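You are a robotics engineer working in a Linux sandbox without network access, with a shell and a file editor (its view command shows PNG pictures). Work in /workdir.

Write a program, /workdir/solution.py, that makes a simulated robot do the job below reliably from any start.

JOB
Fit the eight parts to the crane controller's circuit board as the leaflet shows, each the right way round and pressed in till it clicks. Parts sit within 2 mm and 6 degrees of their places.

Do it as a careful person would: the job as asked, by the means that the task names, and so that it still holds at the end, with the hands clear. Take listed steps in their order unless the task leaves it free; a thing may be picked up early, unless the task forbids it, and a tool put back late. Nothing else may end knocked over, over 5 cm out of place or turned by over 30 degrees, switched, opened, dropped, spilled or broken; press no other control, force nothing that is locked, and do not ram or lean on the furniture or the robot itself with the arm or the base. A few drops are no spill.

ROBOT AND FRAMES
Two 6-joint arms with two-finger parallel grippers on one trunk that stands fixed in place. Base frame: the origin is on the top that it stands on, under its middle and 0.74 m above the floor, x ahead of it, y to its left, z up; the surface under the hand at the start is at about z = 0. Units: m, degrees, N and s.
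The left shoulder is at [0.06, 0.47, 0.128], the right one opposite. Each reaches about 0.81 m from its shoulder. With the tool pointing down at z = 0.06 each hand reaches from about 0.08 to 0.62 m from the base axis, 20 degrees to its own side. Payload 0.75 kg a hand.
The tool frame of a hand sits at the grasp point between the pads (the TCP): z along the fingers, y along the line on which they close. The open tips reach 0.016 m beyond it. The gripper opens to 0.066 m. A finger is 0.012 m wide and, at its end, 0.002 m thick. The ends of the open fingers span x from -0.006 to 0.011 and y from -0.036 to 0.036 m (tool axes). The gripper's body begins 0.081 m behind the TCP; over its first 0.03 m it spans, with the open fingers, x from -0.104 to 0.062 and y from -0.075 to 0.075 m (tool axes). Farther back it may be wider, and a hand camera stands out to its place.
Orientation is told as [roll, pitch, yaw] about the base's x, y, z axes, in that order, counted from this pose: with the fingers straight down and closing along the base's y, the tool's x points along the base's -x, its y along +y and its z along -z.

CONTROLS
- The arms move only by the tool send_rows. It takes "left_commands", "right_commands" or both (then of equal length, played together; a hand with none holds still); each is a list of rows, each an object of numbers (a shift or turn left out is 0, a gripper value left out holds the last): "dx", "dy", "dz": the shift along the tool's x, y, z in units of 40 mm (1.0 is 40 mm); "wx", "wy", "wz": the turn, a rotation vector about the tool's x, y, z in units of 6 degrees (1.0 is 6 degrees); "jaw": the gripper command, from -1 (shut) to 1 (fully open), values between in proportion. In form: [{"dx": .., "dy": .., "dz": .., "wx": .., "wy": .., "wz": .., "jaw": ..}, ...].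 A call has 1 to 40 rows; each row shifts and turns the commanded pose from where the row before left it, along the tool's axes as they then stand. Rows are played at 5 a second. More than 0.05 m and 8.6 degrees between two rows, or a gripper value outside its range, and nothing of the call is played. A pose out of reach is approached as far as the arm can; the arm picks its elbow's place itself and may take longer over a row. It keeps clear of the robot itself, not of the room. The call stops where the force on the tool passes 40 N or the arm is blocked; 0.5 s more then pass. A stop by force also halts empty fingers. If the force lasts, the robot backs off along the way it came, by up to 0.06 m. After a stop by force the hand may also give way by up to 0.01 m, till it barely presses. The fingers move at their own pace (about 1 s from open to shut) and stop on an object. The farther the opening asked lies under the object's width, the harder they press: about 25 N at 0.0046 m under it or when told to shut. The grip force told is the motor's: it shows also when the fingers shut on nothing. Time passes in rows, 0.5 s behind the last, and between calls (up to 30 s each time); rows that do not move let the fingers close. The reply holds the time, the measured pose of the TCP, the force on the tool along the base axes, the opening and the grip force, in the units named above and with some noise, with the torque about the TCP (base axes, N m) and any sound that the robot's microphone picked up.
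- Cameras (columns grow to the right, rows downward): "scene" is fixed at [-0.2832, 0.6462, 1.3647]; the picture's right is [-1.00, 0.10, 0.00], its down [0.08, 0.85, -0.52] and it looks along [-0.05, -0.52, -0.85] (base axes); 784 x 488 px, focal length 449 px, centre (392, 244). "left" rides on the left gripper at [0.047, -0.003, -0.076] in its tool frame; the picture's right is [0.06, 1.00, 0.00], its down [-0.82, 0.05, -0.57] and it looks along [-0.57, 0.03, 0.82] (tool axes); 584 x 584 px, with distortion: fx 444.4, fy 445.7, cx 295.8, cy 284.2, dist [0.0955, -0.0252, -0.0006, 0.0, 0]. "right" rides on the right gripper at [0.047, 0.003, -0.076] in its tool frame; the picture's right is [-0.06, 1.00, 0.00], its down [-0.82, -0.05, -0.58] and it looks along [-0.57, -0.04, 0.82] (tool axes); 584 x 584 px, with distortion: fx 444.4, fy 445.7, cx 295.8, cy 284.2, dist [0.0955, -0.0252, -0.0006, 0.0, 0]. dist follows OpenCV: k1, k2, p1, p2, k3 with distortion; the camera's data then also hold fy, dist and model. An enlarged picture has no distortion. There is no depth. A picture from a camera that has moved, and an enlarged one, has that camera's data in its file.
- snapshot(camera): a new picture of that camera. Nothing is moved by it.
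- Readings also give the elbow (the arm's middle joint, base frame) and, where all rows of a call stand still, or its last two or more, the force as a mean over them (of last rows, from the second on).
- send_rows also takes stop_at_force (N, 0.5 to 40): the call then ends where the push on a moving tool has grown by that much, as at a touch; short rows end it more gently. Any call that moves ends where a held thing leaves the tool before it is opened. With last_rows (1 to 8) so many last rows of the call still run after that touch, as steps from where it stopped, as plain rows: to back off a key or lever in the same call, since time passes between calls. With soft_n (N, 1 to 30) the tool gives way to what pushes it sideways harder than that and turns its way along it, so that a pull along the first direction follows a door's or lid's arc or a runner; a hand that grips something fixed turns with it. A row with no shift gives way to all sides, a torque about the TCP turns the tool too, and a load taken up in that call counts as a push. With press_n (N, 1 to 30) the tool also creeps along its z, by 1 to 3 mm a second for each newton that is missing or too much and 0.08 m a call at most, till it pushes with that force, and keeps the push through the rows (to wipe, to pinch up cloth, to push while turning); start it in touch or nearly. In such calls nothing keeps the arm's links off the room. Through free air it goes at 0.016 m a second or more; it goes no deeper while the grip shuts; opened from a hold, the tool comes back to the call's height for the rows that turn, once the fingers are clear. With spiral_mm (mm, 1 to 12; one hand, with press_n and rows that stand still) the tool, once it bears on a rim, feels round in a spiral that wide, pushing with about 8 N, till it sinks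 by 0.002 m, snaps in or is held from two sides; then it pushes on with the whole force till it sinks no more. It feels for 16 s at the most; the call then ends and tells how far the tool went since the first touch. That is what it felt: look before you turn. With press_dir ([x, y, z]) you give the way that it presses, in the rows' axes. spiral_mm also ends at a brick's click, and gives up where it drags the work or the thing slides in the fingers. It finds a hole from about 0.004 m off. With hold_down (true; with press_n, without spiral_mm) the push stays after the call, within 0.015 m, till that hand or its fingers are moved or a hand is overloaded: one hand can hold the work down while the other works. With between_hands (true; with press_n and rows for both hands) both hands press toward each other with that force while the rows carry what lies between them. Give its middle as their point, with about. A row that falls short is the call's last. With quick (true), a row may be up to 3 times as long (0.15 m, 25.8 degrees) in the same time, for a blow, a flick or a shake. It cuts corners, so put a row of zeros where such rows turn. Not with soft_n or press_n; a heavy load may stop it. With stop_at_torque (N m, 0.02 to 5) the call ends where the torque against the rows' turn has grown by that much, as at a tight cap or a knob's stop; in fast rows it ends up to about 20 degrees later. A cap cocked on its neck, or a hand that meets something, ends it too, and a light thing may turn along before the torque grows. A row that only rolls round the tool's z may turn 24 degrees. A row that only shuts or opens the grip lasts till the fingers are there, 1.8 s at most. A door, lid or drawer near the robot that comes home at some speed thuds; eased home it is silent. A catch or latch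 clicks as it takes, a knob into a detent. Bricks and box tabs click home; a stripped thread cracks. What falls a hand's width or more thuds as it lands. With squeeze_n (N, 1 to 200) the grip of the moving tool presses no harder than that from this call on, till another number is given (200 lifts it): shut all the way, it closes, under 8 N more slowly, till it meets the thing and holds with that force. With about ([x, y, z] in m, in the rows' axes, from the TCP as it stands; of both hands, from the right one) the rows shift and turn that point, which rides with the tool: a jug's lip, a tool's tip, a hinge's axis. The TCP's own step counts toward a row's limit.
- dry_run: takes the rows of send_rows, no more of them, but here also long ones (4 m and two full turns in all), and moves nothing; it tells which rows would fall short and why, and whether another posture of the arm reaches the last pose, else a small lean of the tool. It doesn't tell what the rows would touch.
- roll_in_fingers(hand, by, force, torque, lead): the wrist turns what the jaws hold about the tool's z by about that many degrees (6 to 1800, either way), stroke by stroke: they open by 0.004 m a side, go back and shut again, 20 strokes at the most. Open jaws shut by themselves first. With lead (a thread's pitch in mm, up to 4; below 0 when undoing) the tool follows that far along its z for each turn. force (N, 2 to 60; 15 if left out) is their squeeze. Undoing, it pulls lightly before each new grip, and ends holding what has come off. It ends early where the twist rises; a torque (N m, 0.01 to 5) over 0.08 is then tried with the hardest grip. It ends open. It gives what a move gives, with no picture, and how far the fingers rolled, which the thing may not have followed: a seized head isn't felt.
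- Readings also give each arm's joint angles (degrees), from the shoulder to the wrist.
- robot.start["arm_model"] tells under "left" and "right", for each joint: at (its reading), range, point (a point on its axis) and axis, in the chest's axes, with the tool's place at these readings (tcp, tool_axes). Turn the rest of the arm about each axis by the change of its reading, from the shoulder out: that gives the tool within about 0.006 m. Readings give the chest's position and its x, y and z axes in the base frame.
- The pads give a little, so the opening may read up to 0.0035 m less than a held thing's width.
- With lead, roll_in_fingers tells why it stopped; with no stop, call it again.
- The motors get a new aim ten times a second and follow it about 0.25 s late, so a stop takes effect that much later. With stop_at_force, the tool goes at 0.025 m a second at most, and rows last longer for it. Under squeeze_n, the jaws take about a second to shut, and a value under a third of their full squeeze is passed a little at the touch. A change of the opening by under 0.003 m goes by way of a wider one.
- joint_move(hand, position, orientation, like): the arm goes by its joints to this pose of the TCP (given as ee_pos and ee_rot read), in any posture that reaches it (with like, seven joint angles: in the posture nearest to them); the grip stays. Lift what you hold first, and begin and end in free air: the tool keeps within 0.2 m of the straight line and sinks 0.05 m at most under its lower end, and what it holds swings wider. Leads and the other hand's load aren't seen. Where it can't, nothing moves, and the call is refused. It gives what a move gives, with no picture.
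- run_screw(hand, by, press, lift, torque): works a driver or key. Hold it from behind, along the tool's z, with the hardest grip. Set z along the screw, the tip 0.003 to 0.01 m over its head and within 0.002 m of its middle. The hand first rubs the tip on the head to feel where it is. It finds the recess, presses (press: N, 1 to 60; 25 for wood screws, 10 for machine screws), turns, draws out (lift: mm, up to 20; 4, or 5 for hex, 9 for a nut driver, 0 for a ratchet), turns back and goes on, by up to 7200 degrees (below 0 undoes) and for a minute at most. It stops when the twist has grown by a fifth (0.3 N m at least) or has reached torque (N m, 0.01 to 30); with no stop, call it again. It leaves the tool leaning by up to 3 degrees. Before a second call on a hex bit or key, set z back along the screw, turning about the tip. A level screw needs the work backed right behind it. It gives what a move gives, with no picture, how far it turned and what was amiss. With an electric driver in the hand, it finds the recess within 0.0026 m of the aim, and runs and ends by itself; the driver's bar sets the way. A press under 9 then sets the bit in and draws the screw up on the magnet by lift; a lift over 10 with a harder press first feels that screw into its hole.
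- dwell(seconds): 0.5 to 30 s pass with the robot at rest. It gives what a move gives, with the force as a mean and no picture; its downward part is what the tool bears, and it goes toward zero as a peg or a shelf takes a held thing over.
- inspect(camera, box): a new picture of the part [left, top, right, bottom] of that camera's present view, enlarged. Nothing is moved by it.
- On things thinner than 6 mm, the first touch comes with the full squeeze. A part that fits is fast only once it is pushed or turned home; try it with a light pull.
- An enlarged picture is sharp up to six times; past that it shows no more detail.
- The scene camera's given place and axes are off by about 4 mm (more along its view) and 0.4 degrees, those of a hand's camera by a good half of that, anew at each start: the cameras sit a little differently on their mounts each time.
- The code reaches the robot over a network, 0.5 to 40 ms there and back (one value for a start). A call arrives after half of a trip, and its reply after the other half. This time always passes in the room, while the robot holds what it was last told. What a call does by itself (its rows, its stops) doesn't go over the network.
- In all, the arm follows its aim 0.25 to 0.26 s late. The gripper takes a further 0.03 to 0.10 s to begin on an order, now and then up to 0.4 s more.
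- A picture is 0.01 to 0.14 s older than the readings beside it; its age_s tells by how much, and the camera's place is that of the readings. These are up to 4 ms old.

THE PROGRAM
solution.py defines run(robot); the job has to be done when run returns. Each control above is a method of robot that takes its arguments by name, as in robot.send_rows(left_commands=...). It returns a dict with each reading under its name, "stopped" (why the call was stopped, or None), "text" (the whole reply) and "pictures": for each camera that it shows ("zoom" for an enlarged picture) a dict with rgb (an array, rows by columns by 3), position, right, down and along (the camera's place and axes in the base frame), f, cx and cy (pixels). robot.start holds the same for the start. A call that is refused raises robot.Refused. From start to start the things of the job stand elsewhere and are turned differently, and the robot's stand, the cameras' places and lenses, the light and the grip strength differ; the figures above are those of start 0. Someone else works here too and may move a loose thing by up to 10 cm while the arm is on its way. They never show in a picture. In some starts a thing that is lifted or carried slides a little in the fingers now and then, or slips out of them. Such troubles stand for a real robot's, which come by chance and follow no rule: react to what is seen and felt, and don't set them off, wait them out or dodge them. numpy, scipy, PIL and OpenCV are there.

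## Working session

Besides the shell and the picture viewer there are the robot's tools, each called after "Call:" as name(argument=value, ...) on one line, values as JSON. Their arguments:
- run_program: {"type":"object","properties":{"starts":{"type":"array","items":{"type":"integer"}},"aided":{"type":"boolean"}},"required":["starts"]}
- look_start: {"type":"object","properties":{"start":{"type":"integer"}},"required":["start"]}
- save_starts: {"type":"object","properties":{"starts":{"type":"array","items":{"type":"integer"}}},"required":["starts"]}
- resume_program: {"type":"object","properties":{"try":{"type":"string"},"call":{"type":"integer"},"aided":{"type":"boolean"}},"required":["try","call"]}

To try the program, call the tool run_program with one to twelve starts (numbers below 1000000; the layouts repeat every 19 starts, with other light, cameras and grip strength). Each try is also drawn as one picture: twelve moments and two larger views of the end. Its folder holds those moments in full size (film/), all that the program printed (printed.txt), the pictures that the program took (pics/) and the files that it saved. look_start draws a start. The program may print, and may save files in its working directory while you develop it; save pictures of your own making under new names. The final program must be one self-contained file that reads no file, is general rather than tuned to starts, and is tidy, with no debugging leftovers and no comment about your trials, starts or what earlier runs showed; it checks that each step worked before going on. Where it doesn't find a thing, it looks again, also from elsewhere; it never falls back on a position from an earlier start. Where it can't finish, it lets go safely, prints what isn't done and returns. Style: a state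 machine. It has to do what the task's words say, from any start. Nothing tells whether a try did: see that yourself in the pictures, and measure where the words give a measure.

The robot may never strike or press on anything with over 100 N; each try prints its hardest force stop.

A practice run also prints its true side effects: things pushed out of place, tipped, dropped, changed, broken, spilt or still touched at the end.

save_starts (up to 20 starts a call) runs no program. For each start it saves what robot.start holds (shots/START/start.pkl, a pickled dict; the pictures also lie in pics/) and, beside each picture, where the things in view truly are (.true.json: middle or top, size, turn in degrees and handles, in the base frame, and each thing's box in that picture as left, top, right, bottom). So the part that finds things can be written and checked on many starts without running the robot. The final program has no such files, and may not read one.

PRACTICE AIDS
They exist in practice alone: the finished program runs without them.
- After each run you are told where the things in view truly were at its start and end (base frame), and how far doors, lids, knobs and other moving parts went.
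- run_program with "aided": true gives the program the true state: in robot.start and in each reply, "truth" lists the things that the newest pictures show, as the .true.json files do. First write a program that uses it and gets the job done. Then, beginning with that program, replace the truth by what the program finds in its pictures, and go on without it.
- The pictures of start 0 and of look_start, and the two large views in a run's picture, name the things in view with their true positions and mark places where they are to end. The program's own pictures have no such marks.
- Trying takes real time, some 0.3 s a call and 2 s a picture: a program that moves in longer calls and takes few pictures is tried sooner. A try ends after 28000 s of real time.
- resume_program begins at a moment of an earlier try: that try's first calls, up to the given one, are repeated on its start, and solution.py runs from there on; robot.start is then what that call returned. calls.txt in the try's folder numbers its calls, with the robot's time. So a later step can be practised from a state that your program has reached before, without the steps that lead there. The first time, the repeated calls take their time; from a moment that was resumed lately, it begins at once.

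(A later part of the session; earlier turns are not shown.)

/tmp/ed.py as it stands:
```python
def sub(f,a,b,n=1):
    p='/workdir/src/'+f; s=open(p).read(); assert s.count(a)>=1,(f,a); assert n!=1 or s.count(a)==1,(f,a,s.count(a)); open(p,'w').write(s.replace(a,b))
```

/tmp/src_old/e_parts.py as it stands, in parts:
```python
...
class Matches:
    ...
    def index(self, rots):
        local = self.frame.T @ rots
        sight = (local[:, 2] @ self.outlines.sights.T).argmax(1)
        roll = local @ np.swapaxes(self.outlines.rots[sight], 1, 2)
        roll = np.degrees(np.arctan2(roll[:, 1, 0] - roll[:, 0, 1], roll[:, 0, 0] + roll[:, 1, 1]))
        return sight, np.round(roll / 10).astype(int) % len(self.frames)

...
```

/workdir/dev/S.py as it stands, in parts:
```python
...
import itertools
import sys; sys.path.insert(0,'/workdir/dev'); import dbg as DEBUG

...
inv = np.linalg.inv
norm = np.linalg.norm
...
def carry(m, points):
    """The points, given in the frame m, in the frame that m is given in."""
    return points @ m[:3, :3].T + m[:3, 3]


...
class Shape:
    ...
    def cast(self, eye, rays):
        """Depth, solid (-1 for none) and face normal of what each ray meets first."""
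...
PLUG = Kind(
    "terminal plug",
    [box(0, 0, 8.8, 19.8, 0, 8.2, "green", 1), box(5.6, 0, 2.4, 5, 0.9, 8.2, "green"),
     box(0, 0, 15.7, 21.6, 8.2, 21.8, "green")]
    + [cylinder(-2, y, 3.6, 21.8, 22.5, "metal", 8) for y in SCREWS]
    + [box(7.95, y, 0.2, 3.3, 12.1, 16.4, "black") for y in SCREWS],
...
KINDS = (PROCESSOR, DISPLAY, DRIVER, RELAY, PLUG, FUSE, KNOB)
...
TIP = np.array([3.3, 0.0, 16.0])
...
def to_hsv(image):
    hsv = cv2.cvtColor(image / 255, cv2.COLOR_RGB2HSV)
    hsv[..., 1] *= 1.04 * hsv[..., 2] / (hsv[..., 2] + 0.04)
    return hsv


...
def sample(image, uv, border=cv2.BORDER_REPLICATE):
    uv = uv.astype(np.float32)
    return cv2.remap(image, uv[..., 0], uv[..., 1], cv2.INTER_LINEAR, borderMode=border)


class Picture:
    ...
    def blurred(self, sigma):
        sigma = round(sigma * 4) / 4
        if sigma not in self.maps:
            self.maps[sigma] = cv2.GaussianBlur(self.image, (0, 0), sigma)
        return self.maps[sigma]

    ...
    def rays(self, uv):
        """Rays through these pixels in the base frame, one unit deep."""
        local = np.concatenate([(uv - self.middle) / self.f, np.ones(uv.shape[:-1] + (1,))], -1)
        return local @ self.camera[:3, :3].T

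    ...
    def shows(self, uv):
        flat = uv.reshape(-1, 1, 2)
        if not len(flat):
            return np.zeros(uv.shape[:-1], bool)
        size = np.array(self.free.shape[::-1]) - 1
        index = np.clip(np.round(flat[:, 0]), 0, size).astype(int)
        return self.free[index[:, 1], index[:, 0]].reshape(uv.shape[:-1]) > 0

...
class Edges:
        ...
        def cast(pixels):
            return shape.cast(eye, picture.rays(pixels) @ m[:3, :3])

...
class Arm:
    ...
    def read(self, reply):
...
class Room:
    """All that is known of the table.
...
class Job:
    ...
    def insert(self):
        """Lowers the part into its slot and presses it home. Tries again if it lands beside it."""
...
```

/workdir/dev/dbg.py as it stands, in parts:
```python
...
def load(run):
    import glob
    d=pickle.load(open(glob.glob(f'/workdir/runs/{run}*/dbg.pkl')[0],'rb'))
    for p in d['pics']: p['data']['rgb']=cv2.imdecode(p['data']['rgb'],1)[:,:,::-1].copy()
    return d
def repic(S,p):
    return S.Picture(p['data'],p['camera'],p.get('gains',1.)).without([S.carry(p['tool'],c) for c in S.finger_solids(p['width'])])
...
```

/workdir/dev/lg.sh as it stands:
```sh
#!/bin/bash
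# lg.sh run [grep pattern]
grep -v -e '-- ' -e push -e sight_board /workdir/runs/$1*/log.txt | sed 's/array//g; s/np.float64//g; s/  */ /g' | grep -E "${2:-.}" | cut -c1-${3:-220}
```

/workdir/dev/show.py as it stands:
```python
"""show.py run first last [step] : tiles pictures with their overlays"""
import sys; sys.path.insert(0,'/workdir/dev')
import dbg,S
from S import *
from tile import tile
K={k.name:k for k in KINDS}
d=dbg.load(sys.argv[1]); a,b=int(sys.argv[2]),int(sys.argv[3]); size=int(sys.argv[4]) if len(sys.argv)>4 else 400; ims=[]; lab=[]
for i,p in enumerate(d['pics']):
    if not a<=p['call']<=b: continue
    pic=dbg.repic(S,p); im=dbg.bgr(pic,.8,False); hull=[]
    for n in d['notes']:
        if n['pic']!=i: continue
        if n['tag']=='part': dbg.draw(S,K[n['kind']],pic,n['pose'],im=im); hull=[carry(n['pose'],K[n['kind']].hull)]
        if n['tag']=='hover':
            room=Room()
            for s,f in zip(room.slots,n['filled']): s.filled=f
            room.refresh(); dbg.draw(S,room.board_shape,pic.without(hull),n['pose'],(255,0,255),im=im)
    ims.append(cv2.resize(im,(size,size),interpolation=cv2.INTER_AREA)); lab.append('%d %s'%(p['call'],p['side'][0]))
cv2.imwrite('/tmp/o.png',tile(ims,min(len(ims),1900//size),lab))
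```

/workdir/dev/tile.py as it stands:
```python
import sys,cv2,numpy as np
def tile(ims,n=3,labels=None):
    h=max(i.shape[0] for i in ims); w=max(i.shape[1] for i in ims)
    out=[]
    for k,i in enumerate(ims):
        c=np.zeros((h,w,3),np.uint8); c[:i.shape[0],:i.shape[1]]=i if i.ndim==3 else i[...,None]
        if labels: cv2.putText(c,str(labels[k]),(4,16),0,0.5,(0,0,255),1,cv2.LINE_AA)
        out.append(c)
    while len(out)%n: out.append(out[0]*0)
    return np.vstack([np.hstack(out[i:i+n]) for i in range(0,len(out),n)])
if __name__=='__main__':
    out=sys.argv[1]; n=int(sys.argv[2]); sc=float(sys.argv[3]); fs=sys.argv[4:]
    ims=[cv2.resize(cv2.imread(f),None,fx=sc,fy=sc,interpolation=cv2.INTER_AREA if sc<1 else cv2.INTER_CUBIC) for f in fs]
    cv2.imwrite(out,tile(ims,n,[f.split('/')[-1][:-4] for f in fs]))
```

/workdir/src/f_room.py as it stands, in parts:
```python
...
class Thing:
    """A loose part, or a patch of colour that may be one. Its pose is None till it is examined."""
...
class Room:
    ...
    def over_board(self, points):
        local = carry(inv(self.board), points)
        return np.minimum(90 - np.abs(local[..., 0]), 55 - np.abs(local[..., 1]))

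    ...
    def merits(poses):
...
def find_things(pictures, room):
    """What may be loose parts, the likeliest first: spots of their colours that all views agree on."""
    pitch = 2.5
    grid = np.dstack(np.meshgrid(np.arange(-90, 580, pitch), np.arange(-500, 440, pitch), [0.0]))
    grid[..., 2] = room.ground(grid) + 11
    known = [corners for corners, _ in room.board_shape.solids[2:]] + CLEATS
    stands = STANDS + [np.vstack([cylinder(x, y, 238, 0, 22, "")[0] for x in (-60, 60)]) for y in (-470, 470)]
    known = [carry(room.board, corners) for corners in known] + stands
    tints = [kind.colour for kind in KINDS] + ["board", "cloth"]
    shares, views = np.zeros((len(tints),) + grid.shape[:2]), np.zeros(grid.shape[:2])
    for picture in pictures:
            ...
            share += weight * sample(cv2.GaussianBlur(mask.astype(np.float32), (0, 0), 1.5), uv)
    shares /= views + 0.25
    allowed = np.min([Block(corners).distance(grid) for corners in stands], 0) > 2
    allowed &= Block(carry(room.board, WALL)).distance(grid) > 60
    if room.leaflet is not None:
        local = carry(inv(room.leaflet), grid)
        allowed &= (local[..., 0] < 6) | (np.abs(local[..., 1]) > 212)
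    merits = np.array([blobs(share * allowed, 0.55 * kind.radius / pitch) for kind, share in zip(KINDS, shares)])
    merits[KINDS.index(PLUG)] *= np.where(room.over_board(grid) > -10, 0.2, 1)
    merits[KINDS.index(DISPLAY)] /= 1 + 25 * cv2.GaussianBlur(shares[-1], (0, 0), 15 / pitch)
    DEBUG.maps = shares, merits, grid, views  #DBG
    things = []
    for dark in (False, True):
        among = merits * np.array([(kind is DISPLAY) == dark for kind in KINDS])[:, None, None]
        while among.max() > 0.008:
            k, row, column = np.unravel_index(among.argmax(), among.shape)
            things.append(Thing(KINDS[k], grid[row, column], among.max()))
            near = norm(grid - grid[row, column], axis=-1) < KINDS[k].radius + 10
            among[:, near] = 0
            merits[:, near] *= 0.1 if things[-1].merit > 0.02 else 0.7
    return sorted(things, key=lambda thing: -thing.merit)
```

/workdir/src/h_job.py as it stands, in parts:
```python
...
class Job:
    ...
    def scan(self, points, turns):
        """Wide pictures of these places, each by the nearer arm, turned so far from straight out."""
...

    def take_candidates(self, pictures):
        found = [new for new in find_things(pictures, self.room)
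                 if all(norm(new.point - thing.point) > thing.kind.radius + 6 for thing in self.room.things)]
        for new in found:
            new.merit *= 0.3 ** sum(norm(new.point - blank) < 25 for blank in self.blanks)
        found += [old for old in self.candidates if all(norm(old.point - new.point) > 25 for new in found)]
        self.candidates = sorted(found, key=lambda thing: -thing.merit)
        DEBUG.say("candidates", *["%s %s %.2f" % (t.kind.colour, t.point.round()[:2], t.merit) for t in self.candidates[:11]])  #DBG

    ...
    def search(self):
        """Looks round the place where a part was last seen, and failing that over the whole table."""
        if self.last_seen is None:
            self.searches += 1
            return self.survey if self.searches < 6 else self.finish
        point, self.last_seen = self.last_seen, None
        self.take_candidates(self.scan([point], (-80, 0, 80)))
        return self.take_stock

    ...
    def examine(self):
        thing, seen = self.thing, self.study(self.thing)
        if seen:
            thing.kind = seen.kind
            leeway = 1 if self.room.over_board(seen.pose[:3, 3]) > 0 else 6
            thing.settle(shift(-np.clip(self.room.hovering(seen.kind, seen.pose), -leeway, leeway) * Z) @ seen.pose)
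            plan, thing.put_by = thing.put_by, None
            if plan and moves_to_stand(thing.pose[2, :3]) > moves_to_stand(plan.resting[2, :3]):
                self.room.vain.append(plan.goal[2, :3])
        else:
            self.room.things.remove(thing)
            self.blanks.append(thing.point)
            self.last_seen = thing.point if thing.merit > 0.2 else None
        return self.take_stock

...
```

```bash
cd /workdir; cat > /tmp/g.py <<'E'
import sys; sys.path.insert(0,'/workdir/dev')
import dbg,S,pickle,glob
from S import *
for run in ('016_start6','017_start0','017_start1','017_start14','017_start3'):
    d=dbg.load(run); out=[]
    for n in d['notes']:
        if n['tag']=='part' and n['kind']==PLUG.name and n.get('what') in('check','pick') or n['tag']=='board' and len(out)<3:
            pic=dbg.repic(S,dict(d['pics'][n['pic']],gains=[p for p in d['pics'] if p['side']==d['pics'][n['pic']]['side']][-1]['gains'])); hsv=to_hsv(pic.blurred(1.0)); m=n['pose']
            shape=PLUG if n['tag']=='part' else Room().board_shape
            uv=np.dstack(np.meshgrid(np.arange(0,584,3.),np.arange(0,584,3.)))
            hit=shape.cast(carry(inv(m),pic.camera[:3,3]),pic.rays(uv.reshape(-1,2))@m[:3,:3])[1].reshape(uv.shape[:2])
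            mk=cv2.erode(((hit==(2 if shape is PLUG else 0))&pic.shows(uv)).astype(np.uint8),np.ones((3,3)))>0
            v=sample(hsv,uv)[mk]; v=v[v[:,1]>.25]
            out.append('%s h%s s%s v%s'%(n['tag'][0],np.percentile(v[:,0],[10,50,90]).round(),np.percentile(v[:,1],[10,90]).round(2),np.percentile(v[:,2],[10,90]).round(2)))
    print(run,*out[1:],sep='\n   ')
E
timeout 300 python /tmp/g.py
```

```text
016_start6
   b h[128. 131. 133.] s[0.31 0.43] v[0.35 0.45]
   b h[129. 132. 134.] s[0.35 0.48] v[0.36 0.44]
   p h[ 89. 127. 128.] s[0.45 0.53] v[0.33 0.55]
   p h[124. 126. 127.] s[0.48 0.52] v[0.31 0.47]
017_start0
   b h[129. 132. 134.] s[0.36 0.49] v[0.36 0.46]
   b h[128. 130. 132.] s[0.33 0.46] v[0.4  0.48]
   p h[ 89. 126. 128.] s[0.46 0.54] v[0.32 0.48]
   p h[122. 126. 128.] s[0.49 0.55] v[0.18 0.45]
017_start1
   b h[128. 131. 133.] s[0.3  0.43] v[0.34 0.43]
   b h[130. 134. 135.] s[0.35 0.48] v[0.45 0.53]
   p h[ 91. 125. 126.] s[0.41 0.45] v[0.29 0.49]
   p h[126. 127. 128.] s[0.48 0.51] v[0.3  0.43]
017_start14
   b h[127. 130. 133.] s[0.31 0.43] v[0.32 0.44]
   b h[129. 132. 134.] s[0.35 0.47] v[0.41 0.49]
   p h[116. 125. 126.] s[0.4  0.49] v[0.33 0.42]
   p h[124. 126. 127.] s[0.48 0.51] v[0.35 0.48]
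017_start3
   b h[131. 133. 135.] s[0.36 0.49] v[0.34 0.43]
   b h[129. 132. 134.] s[0.34 0.46] v[0.37 0.45]
   p h[123. 127. 128.] s[0.36 0.52] v[0.34 0.51]
   p h[122. 127. 128.] s[0.49 0.55] v[0.21 0.53]
   p h[123. 127. 128.] s[0.48 0.55] v[0.2  0.46]
```

```bash
cd /workdir; python - <<'E'
exec(open('/tmp/ed.py').read())
sub('f_room.py','''    merits[KINDS.index(PLUG)] *= np.where(room.over_board(grid) > -10, 0.2, 1)
''','''    merits[KINDS.index(PLUG)] *= room.over_board(grid) < -10
''')
sub('f_room.py','''    things = []
    for dark''','''    things = [Thing(PLUG, carry(room.board, np.array([x, y, 12])), 0.02)
              for x in np.linspace(-80, 80, 6) for y in np.linspace(-45, 45, 4)]
    for dark''')
sub('f_room.py','''    """What may be loose parts, the likeliest first: spots of their colours that all views agree on."""
''','''    """What may be loose parts: spots of their colours that all views agree on.

    The plug is as green as the board, so on the board it may be anywhere.
    """
''')
sub('f_room.py','''    return sorted(things, key=lambda thing: -thing.merit)''','''    return things''')
sub('h_job.py','''    def take_candidates(self, pictures):
''','''    def take_candidates(self, pictures, near=None):
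''')
sub('h_job.py','''for blank in self.blanks)
''','''for blank in self.blanks)
            if near is not None:
                new.merit *= 1 + 3 * np.exp(-(norm((new.point - near)[:2]) / 70) ** 2)
''')
sub('h_job.py','self.take_candidates(self.scan([point], (-80, 0, 80)))','self.take_candidates(self.scan([point], (-80, 0, 80)), point)')
sub('h_job.py','''all(norm(old.point - new.point) > 25 for new in found)]''','''all(
            norm(old.point - new.point) > 25 or new.merit < old.merit / 4 for new in found)]''')
sub('h_job.py','''            self.last_seen = thing.point if thing.merit > 0.2 else None
''','''            self.last_seen = thing.point if thing.merit > 0.4 else None
''')
E
rm -rf runs/016_start{1,14,17,18,3,7,8,9} runs/01[67]_*/pics runs/01[67]_*/job*.pkl; python dev/build.py dev dev/x_run.py
```

```text
(no output)
```

Call:
run_program(starts=[2,4,7,8,9,15], aided=true)

```text
start 2: the program ran to its end; ended at 710 s after 504 calls; force stops 0; side effects: none; picture: runs/019_start2/film.png
truly, at the start (base frame, m): processor module middle [0.154, 0.052, 0.022], turned 14.0 degrees; motor driver middle [0.195, 0.198, 0.012], turned -4.0 degrees; motor driver middle [0.245, 0.152, 0.026], turned 153.0 degrees; relay middle [0.31, -0.224, 0.027], turned 121.0 degrees; terminal plug middle [0.33, -0.308, 0.025], turned -136.0 degrees; cartridge fuse middle [0.354, -0.007, 0.025], turned -50.0 degrees; speed knob middle [0.103, -0.23, 0.008], turned 166.0 degrees; controller circuit board middle [0.238, -0.085, 0.028], turned -90.0 degrees; circuit kit board middle [0.25, -0.085, 0.009], turned -90.0 degrees; circuit leaflet middle [0.524, -0.037, 0.133], turned -89.0 degrees; teal club t-shirt middle [0.351, 0.331,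 0.038], its own corners (two of the hem, then the upper outer ends) [[0.269, 0.344, 0.002], [0.361, 0.358, 0.002], [0.37, 0.231, 0.001], [0.295, 0.407, 0.002]], the middle of its top edge [0.441, 0.272, 0.001], 16% lying open
truly, at the end (base frame, m): processor module middle [0.213, -0.029, 0.033], turned -90.0 degrees; display module middle [0.266, -0.03, 0.035], turned -90.0 degrees; motor driver middle [0.212, -0.084, 0.037], turned -90.0 degrees; motor driver middle [0.266, -0.084, 0.037], turned -90.0 degrees; relay middle [0.266, -0.122, 0.039], turned -90.0 degrees; terminal plug middle [0.266, -0.156, 0.036], turned -89.0 degrees; cartridge fuse middle [0.212, -0.156, 0.036], turned 91.0 degrees; speed knob middle [0.212, -0.122, 0.04], turned 180.0 degrees; teal club t-shirt middle [0.351, 0.331, 0.038], its own corners (two of the hem, then the upper outer ends) [[0.269, 0.344, 0.002], [0.361, 0.358, 0.002], [0.37, 0.231, 0.001], [0.295, 0.407, 0.002]], the middle of its top edge [0.441, 0.272, 0.001], 16% lying open; teal club t-shirt middle [0.354, -0.557, 0.035], its own corners (two of the hem, then the upper outer ends) [[0.38, -0.6, 0.001], [0.343, -0.56, 0.001], [0.379, -0.447, 0.001], [0.388, -0.527, 0.001]], the middle of its top edge [0.373, -0.533, 0.066], 16% lying open; controller circuit board middle [0.238, -0.084, 0.028], turned -90.0 degrees; circuit kit board middle [0.25, -0.085, 0.009], turned -90.0 degrees
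Setback: the motor driver is not to be seen in its slot
All eight parts are fitted.

start 4: the program ran to its end; ended at 656 s after 403 calls; force stops 0; side effects: none; picture: runs/019_start4/film.png
truly, at the start (base frame, m): processor module middle [0.327, 0.238, 0.008], turned -178.0 degrees; display module middle [0.091, 0.001, 0.024], turned 70.0 degrees; motor driver middle [0.296, 0.048, 0.026], turned 55.0 degrees; motor driver middle [0.082, -0.117, 0.026], turned -39.0 degrees; relay middle [0.097, -0.314, 0.014], turned -148.0 degrees; terminal plug middle [0.162, -0.28, 0.025], turned 178.0 degrees; circuit leaflet middle [0.474, -0.035, 0.133], turned -90.0 degrees; controller circuit board middle [0.188, -0.035, 0.028], turned -90.0 degrees; circuit kit board middle [0.2, -0.035, 0.009], turned -90.0 degrees; teal club t-shirt middle [0.304, -0.507, 0.035], its own corners (two of the hem, then the upper outer ends) [[0.33, -0.55, 0.001], [0.293, -0.51, 0.001], [0.329, -0.397, 0.001], [0.338, -0.477, 0.001]], the middle of its top edge [0.323, -0.483, 0.066], 16% lying open; teal club t-shirt middle [0.301, 0.381, 0.038], its own corners (two of the hem, then the upper outer ends) [[0.219, 0.394, 0.002], [0.311, 0.408, 0.002], [0.32, 0.281, 0.001], [0.245, 0.457, 0.002]], the middle of its top edge [0.391, 0.322, 0.001], 16% lying open
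truly, at the end (base frame, m): processor module middle [0.162, 0.02, 0.033], turned -90.0 degrees; display module middle [0.216, 0.02, 0.035], turned -90.0 degrees; motor driver middle [0.162, -0.034, 0.037], turned -90.0 degrees; motor driver middle [0.216, -0.035, 0.037], turned -90.0 degrees; relay middle [0.216, -0.072, 0.039], turned -91.0 degrees; terminal plug middle [0.216, -0.107, 0.036], turned -90.0 degrees; cartridge fuse middle [0.162, -0.106, 0.036], turned 90.0 degrees; speed knob middle [0.162, -0.072, 0.04], turned -16.0 degrees; teal club t-shirt middle [0.301, 0.381, 0.038], its own corners (two of the hem, then the upper outer ends) [[0.219, 0.394, 0.002], [0.311, 0.408, 0.002], [0.32, 0.281, 0.001], [0.245, 0.457, 0.002]], the middle of its top edge [0.391, 0.322, 0.001], 16% lying open; teal club t-shirt middle [0.304, -0.507, 0.035], its own corners (two of the hem, then the upper outer ends) [[0.33, -0.55, 0.001], [0.293, -0.51, 0.001], [0.329, -0.397, 0.001], [0.338, -0.477, 0.001]], the middle of its top edge [0.323, -0.483, 0.066], 16% lying open; folded club t-shirt middle [-0.01, -0.713, 0.031], turned -89.0 degrees; controller circuit board middle [0.188, -0.035, 0.028], turned -90.0 degrees; folded club t-shirt middle [-0.002, -0.708, 0.01], turned -91.0 degrees; circuit kit board middle [0.2, -0.035, 0.009], turned -90.0 degrees
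All eight parts are fitted.

start 7: the program ran to its end; ended at 755 s after 471 calls; force stops 0; side effects: none; picture: runs/019_start7/film.png
truly, at the start (base frame, m): processor module middle [0.143, 0.05, 0.022], turned -21.0 degrees; display module middle [0.192, 0.227, 0.01], turned -37.0 degrees; motor driver middle [0.353, 0.198, 0.011], turned -154.0 degrees; motor driver middle [0.359, 0.017, 0.011], turned 146.0 degrees; terminal plug middle [0.086, -0.085, 0.025], turned 60.0 degrees; cartridge fuse middle [0.15, -0.212, 0.025], turned 95.0 degrees; controller circuit board middle [0.188, -0.085, 0.028], turned -90.0 degrees; circuit kit board middle [0.2, -0.085, 0.009], turned -90.0 degrees; circuit leaflet middle [0.478, -0.111, 0.133], turned -90.0 degrees; teal club t-shirt middle [0.304, -0.556, 0.035], its own corners (two of the hem, then the upper outer ends) [[0.331, -0.6, 0.001], [0.293, -0.56, 0.001], [0.329, -0.446, 0.001], [0.338, -0.527, 0.001]], the middle of its top edge [0.323, -0.533, 0.066], 16% lying open; teal club t-shirt middle [0.301, 0.331, 0.038], its own corners (two of the hem, then the upper outer ends) [[0.219, 0.344, 0.002], [0.311, 0.358, 0.002], [0.32, 0.231, 0.001], [0.245, 0.407, 0.002]], the middle of its top edge [0.391, 0.272, 0.001], 16% lying open
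truly, at the end (base frame, m): processor module middle [0.163, -0.03, 0.034], turned -90.0 degrees; display module middle [0.217, -0.03, 0.035], turned -90.0 degrees; motor driver middle [0.163, -0.085, 0.037], turned -90.0 degrees; motor driver middle [0.217, -0.085, 0.037], turned -90.0 degrees; relay middle [0.217, -0.123, 0.039], turned -89.0 degrees; terminal plug middle [0.217, -0.157, 0.036], turned -89.0 degrees; cartridge fuse middle [0.163, -0.157, 0.036], turned 90.0 degrees; speed knob middle [0.163, -0.123, 0.04], turned -31.0 degrees; teal club t-shirt middle [0.301, 0.331, 0.038], its own corners (two of the hem, then the upper outer ends) [[0.219, 0.344, 0.002], [0.311, 0.358, 0.002], [0.32, 0.231, 0.001], [0.245, 0.407, 0.002]], the middle of its top edge [0.391, 0.272, 0.001], 16% lying open; teal club t-shirt middle [0.304, -0.556, 0.035], its own corners (two of the hem, then the upper outer ends) [[0.331, -0.6, 0.001], [0.293, -0.56, 0.001], [0.329, -0.446, 0.001], [0.338, -0.527, 0.001]], the middle of its top edge [0.323, -0.533, 0.066], 16% lying open; controller circuit board middle [0.189, -0.085, 0.028], turned -90.0 degrees; circuit kit board middle [0.2, -0.085, 0.009], turned -90.0 degrees; circuit leaflet middle [0.478, -0.111, 0.133], turned -90.0 degrees
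truly, parts that move: brown carton back bottom flap turns from 90 (shut) to 0 (open) degrees: 0 at the start, 0 to 0 on the way, 0 at the end
All eight parts are fitted.

start 8: the program ran to its end; ended at 726 s after 502 calls; force stops 0; side effects: none; picture: runs/019_start8/film.png
truly, at the start (base frame, m): processor module middle [0.314, 0.128, 0.022], turned 71.0 degrees; display module middle [0.128, 0.251, 0.01], turned 65.0 degrees; motor driver middle [0.094, 0.065, 0.026], turned -151.0 degrees; motor driver middle [0.355, 0.22, 0.012], turned -92.0 degrees; relay middle [0.037, 0.116, 0.009], turned 24.0 degrees; terminal plug middle [0.306, -0.184, 0.025], turned -39.0 degrees; controller circuit board middle [0.188, -0.035, 0.028], turned -90.0 degrees; circuit leaflet middle [0.481, -0.056, 0.133], turned -90.0 degrees; circuit kit board middle [0.2, -0.035, 0.009], turned -90.0 degrees; teal club t-shirt middle [0.301, 0.381, 0.038], its own corners (two of the hem, then the upper outer ends) [[0.219, 0.394, 0.002], [0.311, 0.408, 0.002], [0.32, 0.281, 0.001], [0.245, 0.457, 0.002]], the middle of its top edge [0.391, 0.322, 0.001], 16% lying open
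truly, at the end (base frame, m): processor module middle [0.162, 0.021, 0.034], turned -90.0 degrees; display module middle [0.216, 0.02, 0.035], turned -90.0 degrees; motor driver middle [0.216, -0.034, 0.037], turned -90.0 degrees; motor driver middle [0.162, -0.034, 0.037], turned -90.0 degrees; relay middle [0.216, -0.073, 0.039], turned -90.0 degrees; terminal plug middle [0.216, -0.106, 0.036], turned -90.0 degrees; cartridge fuse middle [0.162, -0.106, 0.036], turned -89.0 degrees; speed knob middle [0.162, -0.072, 0.04], turned -18.0 degrees; teal club t-shirt middle [0.301, 0.381, 0.038], its own corners (two of the hem, then the upper outer ends) [[0.219, 0.394, 0.002], [0.311, 0.408, 0.002], [0.32, 0.281, 0.001], [0.245, 0.457, 0.002]], the middle of its top edge [0.391, 0.322, 0.001], 16% lying open; teal club t-shirt middle [0.304, -0.507, 0.035], its own corners (two of the hem, then the upper outer ends) [[0.33, -0.55, 0.001], [0.293, -0.51, 0.001], [0.329, -0.397, 0.001], [0.338, -0.477, 0.001]], the middle of its top edge [0.323, -0.483, 0.066], 16% lying open; controller circuit board middle [0.188, -0.034, 0.028], turned -90.0 degrees; folded club t-shirt middle [-0.01, -0.713, 0.031], turned -89.0 degrees; folded club t-shirt middle [-0.002, -0.708, 0.01], turned -91.0 degrees; circuit kit board middle [0.2, -0.035, 0.009], turned -90.0 degrees
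All eight parts are fitted.

start 9: the program ran to its end; ended at 580 s after 365 calls; force stops 0; side effects: none; picture: runs/019_start9/film.png
truly, at the start (base frame, m): processor module middle [0.413, -0.017, 0.022], turned -66.0 degrees; display module middle [0.145, -0.117, 0.017], turned -165.0 degrees; motor driver middle [0.157, 0.149, 0.012], turned 130.0 degrees; motor driver middle [0.387, -0.106, 0.026], turned 128.0 degrees; relay middle [0.196, -0.164, 0.027], turned -79.0 degrees; terminal plug middle [0.187, -0.017, 0.025], turned -175.0 degrees; speed knob middle [0.332, -0.3, 0.008], turned -127.0 degrees; controller circuit board middle [0.288, -0.035, 0.028], turned -90.0 degrees; circuit kit board middle [0.3, -0.035, 0.009], turned -90.0 degrees; circuit leaflet middle [0.568, -0.059, 0.133], turned -93.0 degrees; teal club t-shirt middle [0.404, -0.506, 0.035], its own corners (two of the hem, then the upper outer ends) [[0.431, -0.55, 0.001], [0.393, -0.51, 0.001], [0.429, -0.396, 0.001], [0.438, -0.477, 0.001]], the middle of its top edge [0.423, -0.483, 0.066], 16% lying open; teal club t-shirt middle [0.401, 0.381, 0.038], its own corners (two of the hem, then the upper outer ends) [[0.319, 0.394, 0.002], [0.411, 0.408, 0.002], [0.42, 0.281, 0.001], [0.345, 0.457, 0.002]], the middle of its top edge [0.491, 0.322, 0.001], 16% lying open
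truly, at the end (base frame, m): processor module middle [0.263, 0.021, 0.033], turned -90.0 degrees; display module middle [0.317, 0.02, 0.035], turned -90.0 degrees; motor driver middle [0.263, -0.035, 0.037], turned -90.0 degrees; motor driver middle [0.317, -0.035, 0.037], turned -90.0 degrees; relay middle [0.317, -0.072, 0.039], turned -90.0 degrees; terminal plug middle [0.317, -0.107, 0.036], turned -90.0 degrees; cartridge fuse middle [0.263, -0.107, 0.036], turned -90.0 degrees; speed knob middle [0.263, -0.073, 0.04], turned 135.0 degrees; teal club t-shirt middle [0.401, 0.381, 0.038], its own corners (two of the hem, then the upper outer ends) [[0.319, 0.394, 0.002], [0.411, 0.408, 0.002], [0.42, 0.281, 0.001], [0.345, 0.457, 0.002]], the middle of its top edge [0.491, 0.322, 0.001], 16% lying open; teal club t-shirt middle [0.404, -0.506, 0.035], its own corners (two of the hem, then the upper outer ends) [[0.431, -0.55, 0.001], [0.393, -0.51, 0.001], [0.429, -0.396, 0.001], [0.438, -0.477, 0.001]], the middle of its top edge [0.423, -0.483, 0.066], 16% lying open; folded club t-shirt middle [0.09, -0.713, 0.031], turned -89.0 degrees; folded club t-shirt middle [0.099, -0.708, 0.01], turned -91.0 degrees; controller circuit board middle [0.289, -0.035, 0.028], turned -90.0 degrees
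All eight parts are fitted.

start 15: the program ran to its end; ended at 737 s after 443 calls; force stops 0; side effects: none; picture: runs/019_start15/film.png
truly, at the start (base frame, m): display module middle [0.311, -0.087, 0.024], turned -153.0 degrees; motor driver middle [0.285, -0.034, 0.026], turned 65.0 degrees; motor driver middle [0.059, 0.168, 0.011], turned -128.0 degrees; relay middle [0.166, -0.225, 0.027], turned -77.0 degrees; terminal plug middle [0.303, -0.192, 0.025], turned -165.0 degrees; speed knob middle [0.283, 0.026, 0.021], turned -14.0 degrees; circuit leaflet middle [0.46, -0.067, 0.133], turned -92.0 degrees; controller circuit board middle [0.188, -0.085, 0.028], turned -90.0 degrees; circuit kit board middle [0.2, -0.085, 0.009], turned -90.0 degrees; teal club t-shirt middle [0.301, 0.331, 0.038], its own corners (two of the hem, then the upper outer ends) [[0.219, 0.344, 0.002], [0.311, 0.358, 0.002], [0.32, 0.231, 0.001], [0.245, 0.407, 0.002]], the middle of its top edge [0.391, 0.272, 0.001], 16% lying open; teal club t-shirt middle [0.304, -0.556, 0.035], its own corners (two of the hem, then the upper outer ends) [[0.331, -0.6, 0.001], [0.293, -0.56, 0.001], [0.329, -0.446, 0.001], [0.338, -0.527, 0.001]], the middle of its top edge [0.323, -0.533, 0.066], 16% lying open
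truly, at the end (base frame, m): processor module middle [0.164, -0.027, 0.022], turned -91.0 degrees; display module middle [0.35, -0.06, 0.01], turned 84.0 degrees; motor driver middle [0.059, 0.168, 0.011], turned -128.0 degrees; relay middle [0.166, -0.225, 0.027], turned -77.0 degrees; terminal plug middle [0.303, -0.192, 0.025], turned -165.0 degrees; cartridge fuse middle [0.087, -0.017, 0.025], turned 144.0 degrees; teal club t-shirt middle [0.301, 0.331, 0.038], its own corners (two of the hem, then the upper outer ends) [[0.219, 0.344, 0.002], [0.311, 0.358, 0.002], [0.32, 0.231, 0.001], [0.245, 0.407, 0.002]], the middle of its top edge [0.391, 0.272, 0.001], 16% lying open; teal club t-shirt middle [0.304, -0.556, 0.035], its own corners (two of the hem, then the upper outer ends) [[0.331, -0.6, 0.001], [0.293, -0.56, 0.001], [0.329, -0.446, 0.001], [0.338, -0.527, 0.001]], the middle of its top edge [0.323, -0.533, 0.066], 16% lying open; circuit kit board middle [0.2, -0.085, 0.009], turned -90.0 degrees; controller circuit board middle [0.248, 0.048, 0.031], turned -30.0 degrees
Setback: the board is not to be seen
Setback: the board is not to be seen
Setback: the board is not to be seen
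Setback: the board is not to be seen
Setback: the board is not to be seen
Setback: the board is not to be seen
Setback: the board is not to be seen
Setback: the board is not to be seen
Setback: the board is not to be seen
Setback: the board is not to be seen
Setback: the board is not to be seen
Setback: the board is not to be seen
Setback: the board is not to be seen
Setback: the board is not to be seen
Setback: the board is not to be seen
Not fitted: processor module, display module, motor driver, motor driver, relay, terminal plug, cartridge fuse, speed knob
```

```bash
cd /workdir; dev/lg.sh 019_start15 . 190 | head -42; cat runs/019_start15/printed.txt | grep -v Setback | head
```

```text
[15 29s] right 7 [ 0. 0.5 -0.04 -0.43 -1.11 -0.11 0.12 -0.26 0. -0. 0. 0.4 0.09 0. -0.06] [1.07 1.07 1.06] [192.41 -85.02 24.6 ]
[28 55s] left 6 [ 0.4 0.3 0.05 -1.28 -0.49 -0.36 0.16 -0.35 -0.01 0. -0.05 0.67 0.39 -0.17 -0.17] [0.94 0.92 0.88] [189.58 -84.01 24.6 ]
[43 76s] candidates orange [ 170. -225.] 0.68 green [ 305. -190.] 0.42 red [282. -28.] 0.39 yellow [285. 35.] 0.33 blue [70. 92.] 0.27 black [315. -75.] 0.25 rose [ 85. -20.] 0.18 rose [ 60.
[47 83s] seen [('relay', 229, 10, 0.78), ('speed ', 2, 25, 0.3)] (([ 168., -225., 27.]), -77, 0, 'low 13.3') TRUE ('relay', ([ 166., -225., 27.]), -77.0, 0)
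[49 96s] seen [('relay', 230, 15, 0.8)] (([ 168., -224., 27.]), -76, 0, 'low 13.5') TRUE ('relay', ([ 166., -225., 27.]), -77.0, 0)
[53 104s] seen [('termin', 310, 181, 0.8)] (([ 305., -191., 24.]), -164, 0, 'low 12.7') TRUE ('termin', ([ 303., -192., 25.]), -165.0, 0)
[57 118s] seen [('motor ', -26, 6, 0.18), ('cartri', 282, 189, 0.92)] (([ 88., -17., 24.]), 144, 0, 'low 13.0') TRUE ('cartri', ([ 87., -17., 25.]), 144.0, 0)
[61 132s] seen [('displa', 593, 35, 0.84)] (([313., -85., 23.]), -153, 0, 'low 12.7') TRUE ('displa', ([311., -87., 24.]), -153.0, 0)
[65 140s] seen [('motor ', 393, 40, 0.67)] (([286., -33., 25.]), 66, 0, 'low 12.7') TRUE ('motor ', ([285., -34., 26.]), 65.0, 0)
[69 149s] seen [('speed ', 245, 124, 0.8)] (([284., 27., 21.]), -148, 0, 'low 13.7') TRUE ('speed ', ([283., 26., 21.]), -14.0, 0)
[74 162s] seen [('proces', 571, 428, 0.74)] (([80., 90., 21.]), -16, 0, 'low 13.0') TRUE ('proces', ([79., 89., 22.]), -17.0, 0)
[78 170s] seen [('motor ', 333, 211, 0.83)] (([ 61., 169., 9.]), -128, 109, 'low -1.3') TRUE ('motor ', ([ 59., 168., 11.]), -128.0, 109)
[78 170s] plan processor module left down at [142. 114. 14.] rest 0 width 52 66.00 slant 8 6 roll 1
[80 183s] relocated 0.79 569.84 [ 0.21 0. 0.26 0.57 -0.61 -0.45]
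[82 186s] reach [-1.53 -0.01 0.51] [ 0.4 -1.4 3.4]
[84 189s] reach [0.12 0.79 0.72] [ 1. -0.7 3.7]
[85 190s] gripped 51.30 52
[87 192s] held 0.78 514.80 [ 0.16 -0.07 -0.22 -0.23 -0.4 0.74]
[89 196s] down [ 0.47 -0.34 0.47 1.82 1.2 2.66] [ 1.4 -0.5 11.1]
[96 204s] seen [('proces', 532, 337, 0.76)] (([144., 115., 21.]), -90, 0, 'low 13.2') TRUE ('proces', ([143., 114., 22.]), -90.0, 0)
[96 204s] plan processor module left fits width 26 41 slant 0 0 
[98 208s] relocated 0.78 443.28 [ 0.36 0.81 -0.06 -0.58 0.05 -0.34]
[100 211s] reach [ 0.99 -1.56 -0.59] [-0.2 -0.9 3.2]
[102 214s] reach [-0.77 -1.14 1.51] [-0.1 -1.1 3.5]
[103 215s] gripped 25.30 26
[105 216s] held 0.68 256.14 [-0.37 -0.13 0.04 -0.16 -0.18 0.52]
[109 221s] held 0.68 263.89 [-0.48 -0.59 0.12 0.14 0.05 -0.24]
[109 221s] board 0.54 675 [-0.01 0.05 -0.02 -0.14 0.46 0.02]
[112 225s] dipped [ 0. 0.06 -0.09 0.04 -1.12 6.43] [ 1.2 -3.3 13. ] None
[121 231s] held 0.70 281.69 [-0.05 -0.68 -0.1 -0.02 -0. -0.28]
[121 231s] board 0.52 636 [-0.01 0.02 -0.02 0.34 -0.23 0.19]
[121 231s] pressed [-1.57 -0.26 0.06 0.06 -0.07 1.73]
[123 233s] held 0.71 279.52 [-0.09 0.09 0.02 0.03 0.02 -0.06]
[123 233s] board 0.29 658 [ 0.75 0.1 0.33 -0.83 1.03 4.68]
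[123 233s] TROUBLE the board is not to be seen 
[126 239s] down [-1.61 -0.14 0.07 -0.36 -4.59 16.79] [-3.2 6.3 31.3]
[133 248s] seen [('proces', 415, 280, 0.7)] (([184., 111., 37.]), 0, 18, 'low 23.2') TRUE ('proces', ([182., 111., 38.]), -1.0, 18)
[133 248s] plan processor module left fits width 26 41 slant 18 0 
[135 254s] relocated 0.75 422.95 [-0.39 0.26 -0.13 -0.53 -0.32 6.06]
[136 255s] reach [ 0.05 -0. 0.28] [-0.3 0. 3.8]
[137 256s] gripped 25.40 26
[139 258s] held 0.78 377.92 [-0.1 -0.02 -0.22 -0.66 -0.23 0.3 ]
Not fitted: processor module, display module, motor driver, motor driver, relay, terminal plug, cartridge fuse, speed knob
```

View /workdir/runs/019_start15/film.png

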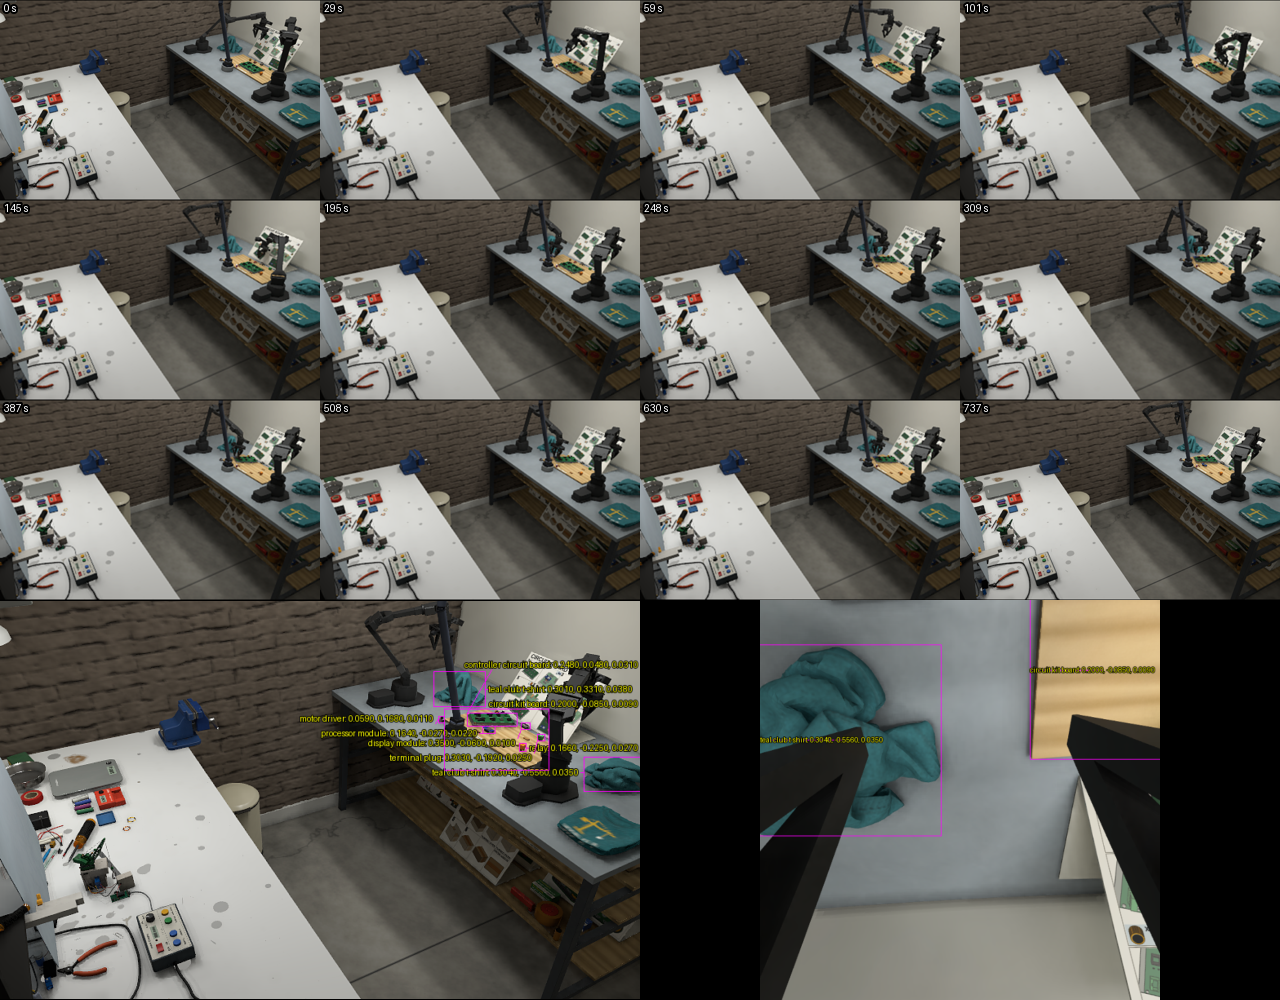

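```bash
cd /workdir; grep -E '^\[(11[0-9]|12[0-6]) ' runs/019_start15/log.txt | sed 's/  */ /g' | cut -c1-150; python dev/show.py 019_start15 109 125 460
python - <<'E'
import re,glob
import numpy as np
for f in sorted(glob.glob('/workdir/runs/01[679]_*/log.txt')):
    out=[];cur=None;kind=''
    for l in open(f):
        if ' plan ' in l: kind=l.split()[3][:3]
        if 'dipped' in l:
            v=[float(x) for x in re.findall(r'-?\d+\.\d*',l.split('dipped')[1])]; cur=[kind,v[5],v[8],[], 'snap' in l]; out.append(cur)
        if ' push ' in l and cur:
            v=[float(x) for x in re.findall(r'-?\d+\.\d*',l.split('push')[1])]; cur[3].append('%.0f%s'%(v[5],'*' if 'snap' in l else ''))
    print(f[14:25],' | '.join('%s %.1f %.0f%s:%s'%(k,z,F,'*' if s else '',','.join(p)) for k,z,F,p,s in out if k in('pro','dis')))
E
```

```text
[112 225s] dipped [ 0. 0.06 -0.09 0.04 -1.12 6.43] [ 1.2 -3.3 13. ] None
[113 226s] push [163.64 -33.56 53.3 ] [ 0.7 -1.7 15.1] None
[114 227s] push [163.73 -33.15 52.5 ] [ 0.8 -0.9 15.9] None
[115 227s] push [163.84 -32.92 49.01] [ 0.9 1.2 16. ] None
[116 228s] push [163.84 -32.92 49.01] [-0.3 4.3 19.7] None
[117 229s] push [163.84 -32.92 48.92] [-0.2 4. 22.8] None
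[118 230s] push [163.84 -32.92 48.92] [-0.6 4.4 26. ] None
[119 230s] push [163.83 -32.92 48.92] [-2.2 6.8 30.2] None
[121 231s] held 0.70 281.69 [-0.05 -0.68 -0.1 -0.02 -0. -0.28]
[121 231s] board 0.52 636 [-0.01 0.02 -0.02 0.34 -0.23 0.19]
[121 231s] pressed [-1.57 -0.26 0.06 0.06 -0.07 1.73]
[123 233s] held 0.71 279.52 [-0.09 0.09 0.02 0.03 0.02 -0.06]
[123 233s] board 0.29 658 [ 0.75 0.1 0.33 -0.83 1.03 4.68]
[123 233s] TROUBLE the board is not to be seen 
[123 233s] -- recover
[124 234s] -- put_down
[126 239s] down [-1.61 -0.14 0.07 -0.36 -4.59 16.79] [-3.2 6.3 31.3]
016_start0/ pro 5.7 10:11,12,14*,18,24,15,18,20,25,28,31 | dis 3.8 8:9,12,13,13*,16,17
016_start6/ pro 5.8 8:10,11,13*,18,18 | dis 6.4 12:11,12,13*,18,20
017_start0/ pro 4.9 8:10,14,13*,16,20 | dis 5.1 9:12,11,13*,18,20
017_start1/ pro 5.6 9:11,14,16*,20,24 | dis 5.1 10:13,13,12*,16,20
017_start14 pro 4.5 8:11,11*,15,18 | dis 5.0 8:11,12,15*,19,20
017_start3/ pro 5.6 11:14,14,14*,17,21 | dis 6.5 10:12,11*,14,18
017_start7/ pro 5.3 8:12,14,15*,17,18 | dis 4.2 7:11,10,12*,15,19
017_start8/ 
019_start15 pro 6.4 13:15,16,16,20,23,26,30
019_start2/ pro 5.8 9:9,10,14*,17,19 | dis 6.2 7: | dis 5.9 5:7,10,10,10*,12,16
019_start4/ pro 5.5 7:11,13,15*,18,22 | dis 6.0 9: | dis 5.0 7:9,12,16,18*,20,25
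019_start7/ pro 6.1 9:8,12,16*,20,24 | dis 5.0 10:12,12,12*,18,21
019_start8/ pro 6.2 11:13,14,17*,20,25 | dis 4.5 8:11,10,14*,18,21
019_start9/ pro 5.5 8:10,13,13*,17,19 | dis 5.2 12:14,12,14*,18,20
```

View /tmp/o.png

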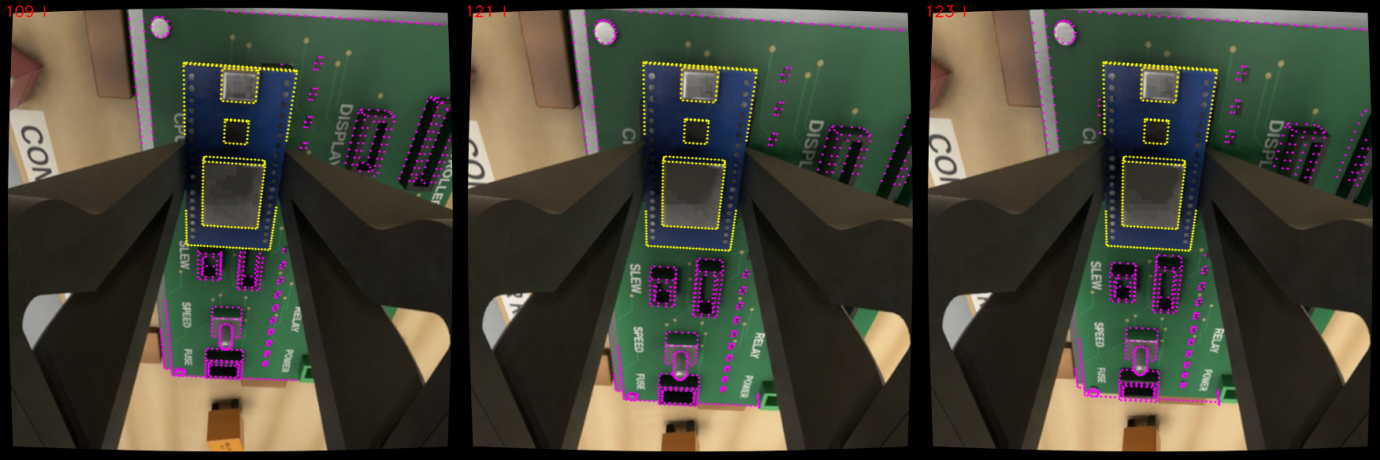

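```bash
cd /workdir; python - <<'E'
import sys; sys.path.insert(0,'dev')
import pickle,dbg,glob
from S import *
d=pickle.load(open('runs/019_start15/dbg.pkl','rb'))
for p in d['pics']:
    if p['call'] in(105,109,121,123):
        print(p['call'],p['tool'][:3,3].round(1),p['tool'][:3,2].round(3),[(t['name'][:5],t['centre'],t['yaw'],t['tilt'],t['foot_top_z']) for t in p['truth'] if t['name'][:4] in('proc','cont')])
for m in d['moves']:
    if 112<=m['call']<=123: print(m['call'],m['r']['left_ee_pos'],m['r']['left_ee_rot'],m['r']['left_ft_force'],m['r']['left_moment'],m['r']['left_gripper_width'],m['r'].get('heard'))
# tip height in the part frame at each hover
for f in sorted(glob.glob('runs/01[679]_*/dbg.pkl')):
    d=pickle.load(open(f,'rb')); out=[]
    N=d['notes']
    for a,b in zip(N,N[1:]):
        if a['tag']=='part' and a.get('what')=='held' and b['tag']=='hover' and a['pic']==b['pic'] and a['kind'][:3] in('pro','dis','mot'):
            t=d['pics'][a['pic']]['tool']; out.append('%s %s'%(a['kind'][0],carry(inv(a['pose'])@t,TIP)[[0,2]].round(1)))
    print(f[5:16],' '.join(out[:6]))
E
```

```text
105 [142.6 111.4  70.3] [-0.02  0.01 -1.  ] [('proce', [0.141, 0.114, 0.056], -90.0, 0, [0.048, 0.064]), ('contr', [0.188, -0.085, 0.028], -90.0, 0, [0.014, 0.042])]
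109 [162.2 -32.2  64.1] [-0.01 -0.   -1.  ] [('proce', [0.161, -0.03, 0.05], -90.0, 1, [0.042, 0.058]), ('contr', [0.188, -0.085, 0.028], -90.0, 0, [0.014, 0.042])]
121 [164.  -32.8  49. ] [-0.01 -0.01 -1.  ] [('proce', [0.162, -0.03, 0.035], -90.0, 2, [0.026, 0.044]), ('contr', [0.188, -0.085, 0.028], -90.0, 0, [0.014, 0.042])]
123 [163.4 -31.7  56.1] [-0.02  0.01 -1.  ] [('proce', [0.162, -0.029, 0.042], -90.0, 1, [0.034, 0.05]), ('contr', [0.188, -0.084, 0.032], -90.0, 2, [0.014, 0.051])]
112 [0.1623, -0.0329, 0.057] [-2.6, 0.3, -88.7] [1.2, -3.3, 13.0] [0.18, 0.08, 0.04] 0.0253 None
113 [0.1623, -0.0329, 0.0565] [-2.5, 0.1, -88.6] [0.7, -1.7, 15.1] [0.23, 0.04, 0.04] 0.0253 None
114 [0.1624, -0.0325, 0.0557] [-2.5, -0.3, -88.6] [0.8, -0.9, 15.9] [0.21, 0.1, 0.03] 0.0253 None
115 [0.1625, -0.0323, 0.0522] [-2.4, -0.2, -88.6] [0.9, 1.2, 16.0] [0.38, -0.02, 0.06] 0.0253 None
116 [0.1625, -0.0323, 0.0522] [-2.4, -0.2, -88.6] [-0.3, 4.3, 19.7] [0.5, -0.07, 0.04] 0.0253 None
117 [0.1625, -0.0323, 0.0521] [-2.4, -0.3, -88.6] [-0.2, 4.0, 22.8] [0.61, -0.03, 0.05] 0.0252 None
118 [0.1625, -0.0323, 0.0521] [-2.4, -0.4, -88.6] [-0.6, 4.4, 26.0] [0.75, -0.11, 0.1] 0.0252 None
119 [0.1625, -0.0323, 0.0521] [-2.4, -0.5, -88.6] [-2.2, 6.8, 30.2] [0.87, -0.15, 0.1] 0.0252 None
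120 [0.1627, -0.0322, 0.0522] [-2.3, -0.6, -88.6] [-0.9, 3.5, -2.0] [-0.15, 0.0, -0.06] 0.0253 None
122 [0.1621, -0.031, 0.0593] [-2.5, 0.3, -88.6] [0.1, 1.8, -9.0] [-0.16, -0.02, 0.0] 0.0253 None
016_start0/ p [0.7 7.3] p [0.7 7.2] d [ 0.1 16.6] d [ 0.1 16.2] m [-0.1 13.4] m [-0.1 13.5]
016_start6/ p [-0.4  8.7] p [-0.2  8.2] d [ 0.2 13.7] d [ 0.1 13.5] m [ 0.1 13.8] m [-0.1 13. ]
017_start0/ p [1.5 8.3] p [1.5 8.1] d [-0.2  7.9] d [-0.2  8. ] m [0.2 7.8] m [0.3 7.8]
017_start1/ p [-0.1  7.9] p [0.2 7.3] d [ 0.  15.2] d [ 0.  14.8] m [ 0. 14.] m [ 0.  13.8]
017_start14 p [-0.2  8.9] p [-0.1  8.8] d [-0.1 14.1] d [-0.1 13.8] m [ 0.1 13.9] m [ 0.2 13.3]
017_start3/ p [-0.1  9.9] p [0.2 9.1] d [ 0.2 15.8] d [ 0.2 17. ] m [-0.2  9.2] m [-0.1  9.2]
017_start7/ p [ 0.2 10. ] p [-0.7  7.4] d [-0.2 15.1] d [-0.2 14.7] m [-0.2 12.3] m [-0.3 12. ]
017_start8/ 
019_start15 p [0.3 6.4] p [0.3 6.1] p [0.3 6. ] p [0.5 8.3] p [-0.9  8. ] p [-0.3  9.7]
019_start2/ p [-0.6  8.2] d [-0.4 13.5] d [-0.3 13.8] m [ 0.4 13. ] m [ 0.3 15.5] m [ 0.3 15.8]
019_start4/ p [-0.2  8.9] d [-0.  13.7] d [-0.  13.8] m [-0.2 15.6] m [0.8 9. ] m [0.8 8.9]
019_start7/ p [0.1 7.1] d [-0.1 14.9] m [-0.3 16.9] m [1.1 8.7]
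019_start8/ p [-0.3  7.8] d [-0.  14.7] m [-0.1 15.2] m [-0.3  7.4]
019_start9/ p [-0.2  9.7] d [-0.2 13.7] m [-1.   8.7] m [ 0.1 13.8]
```

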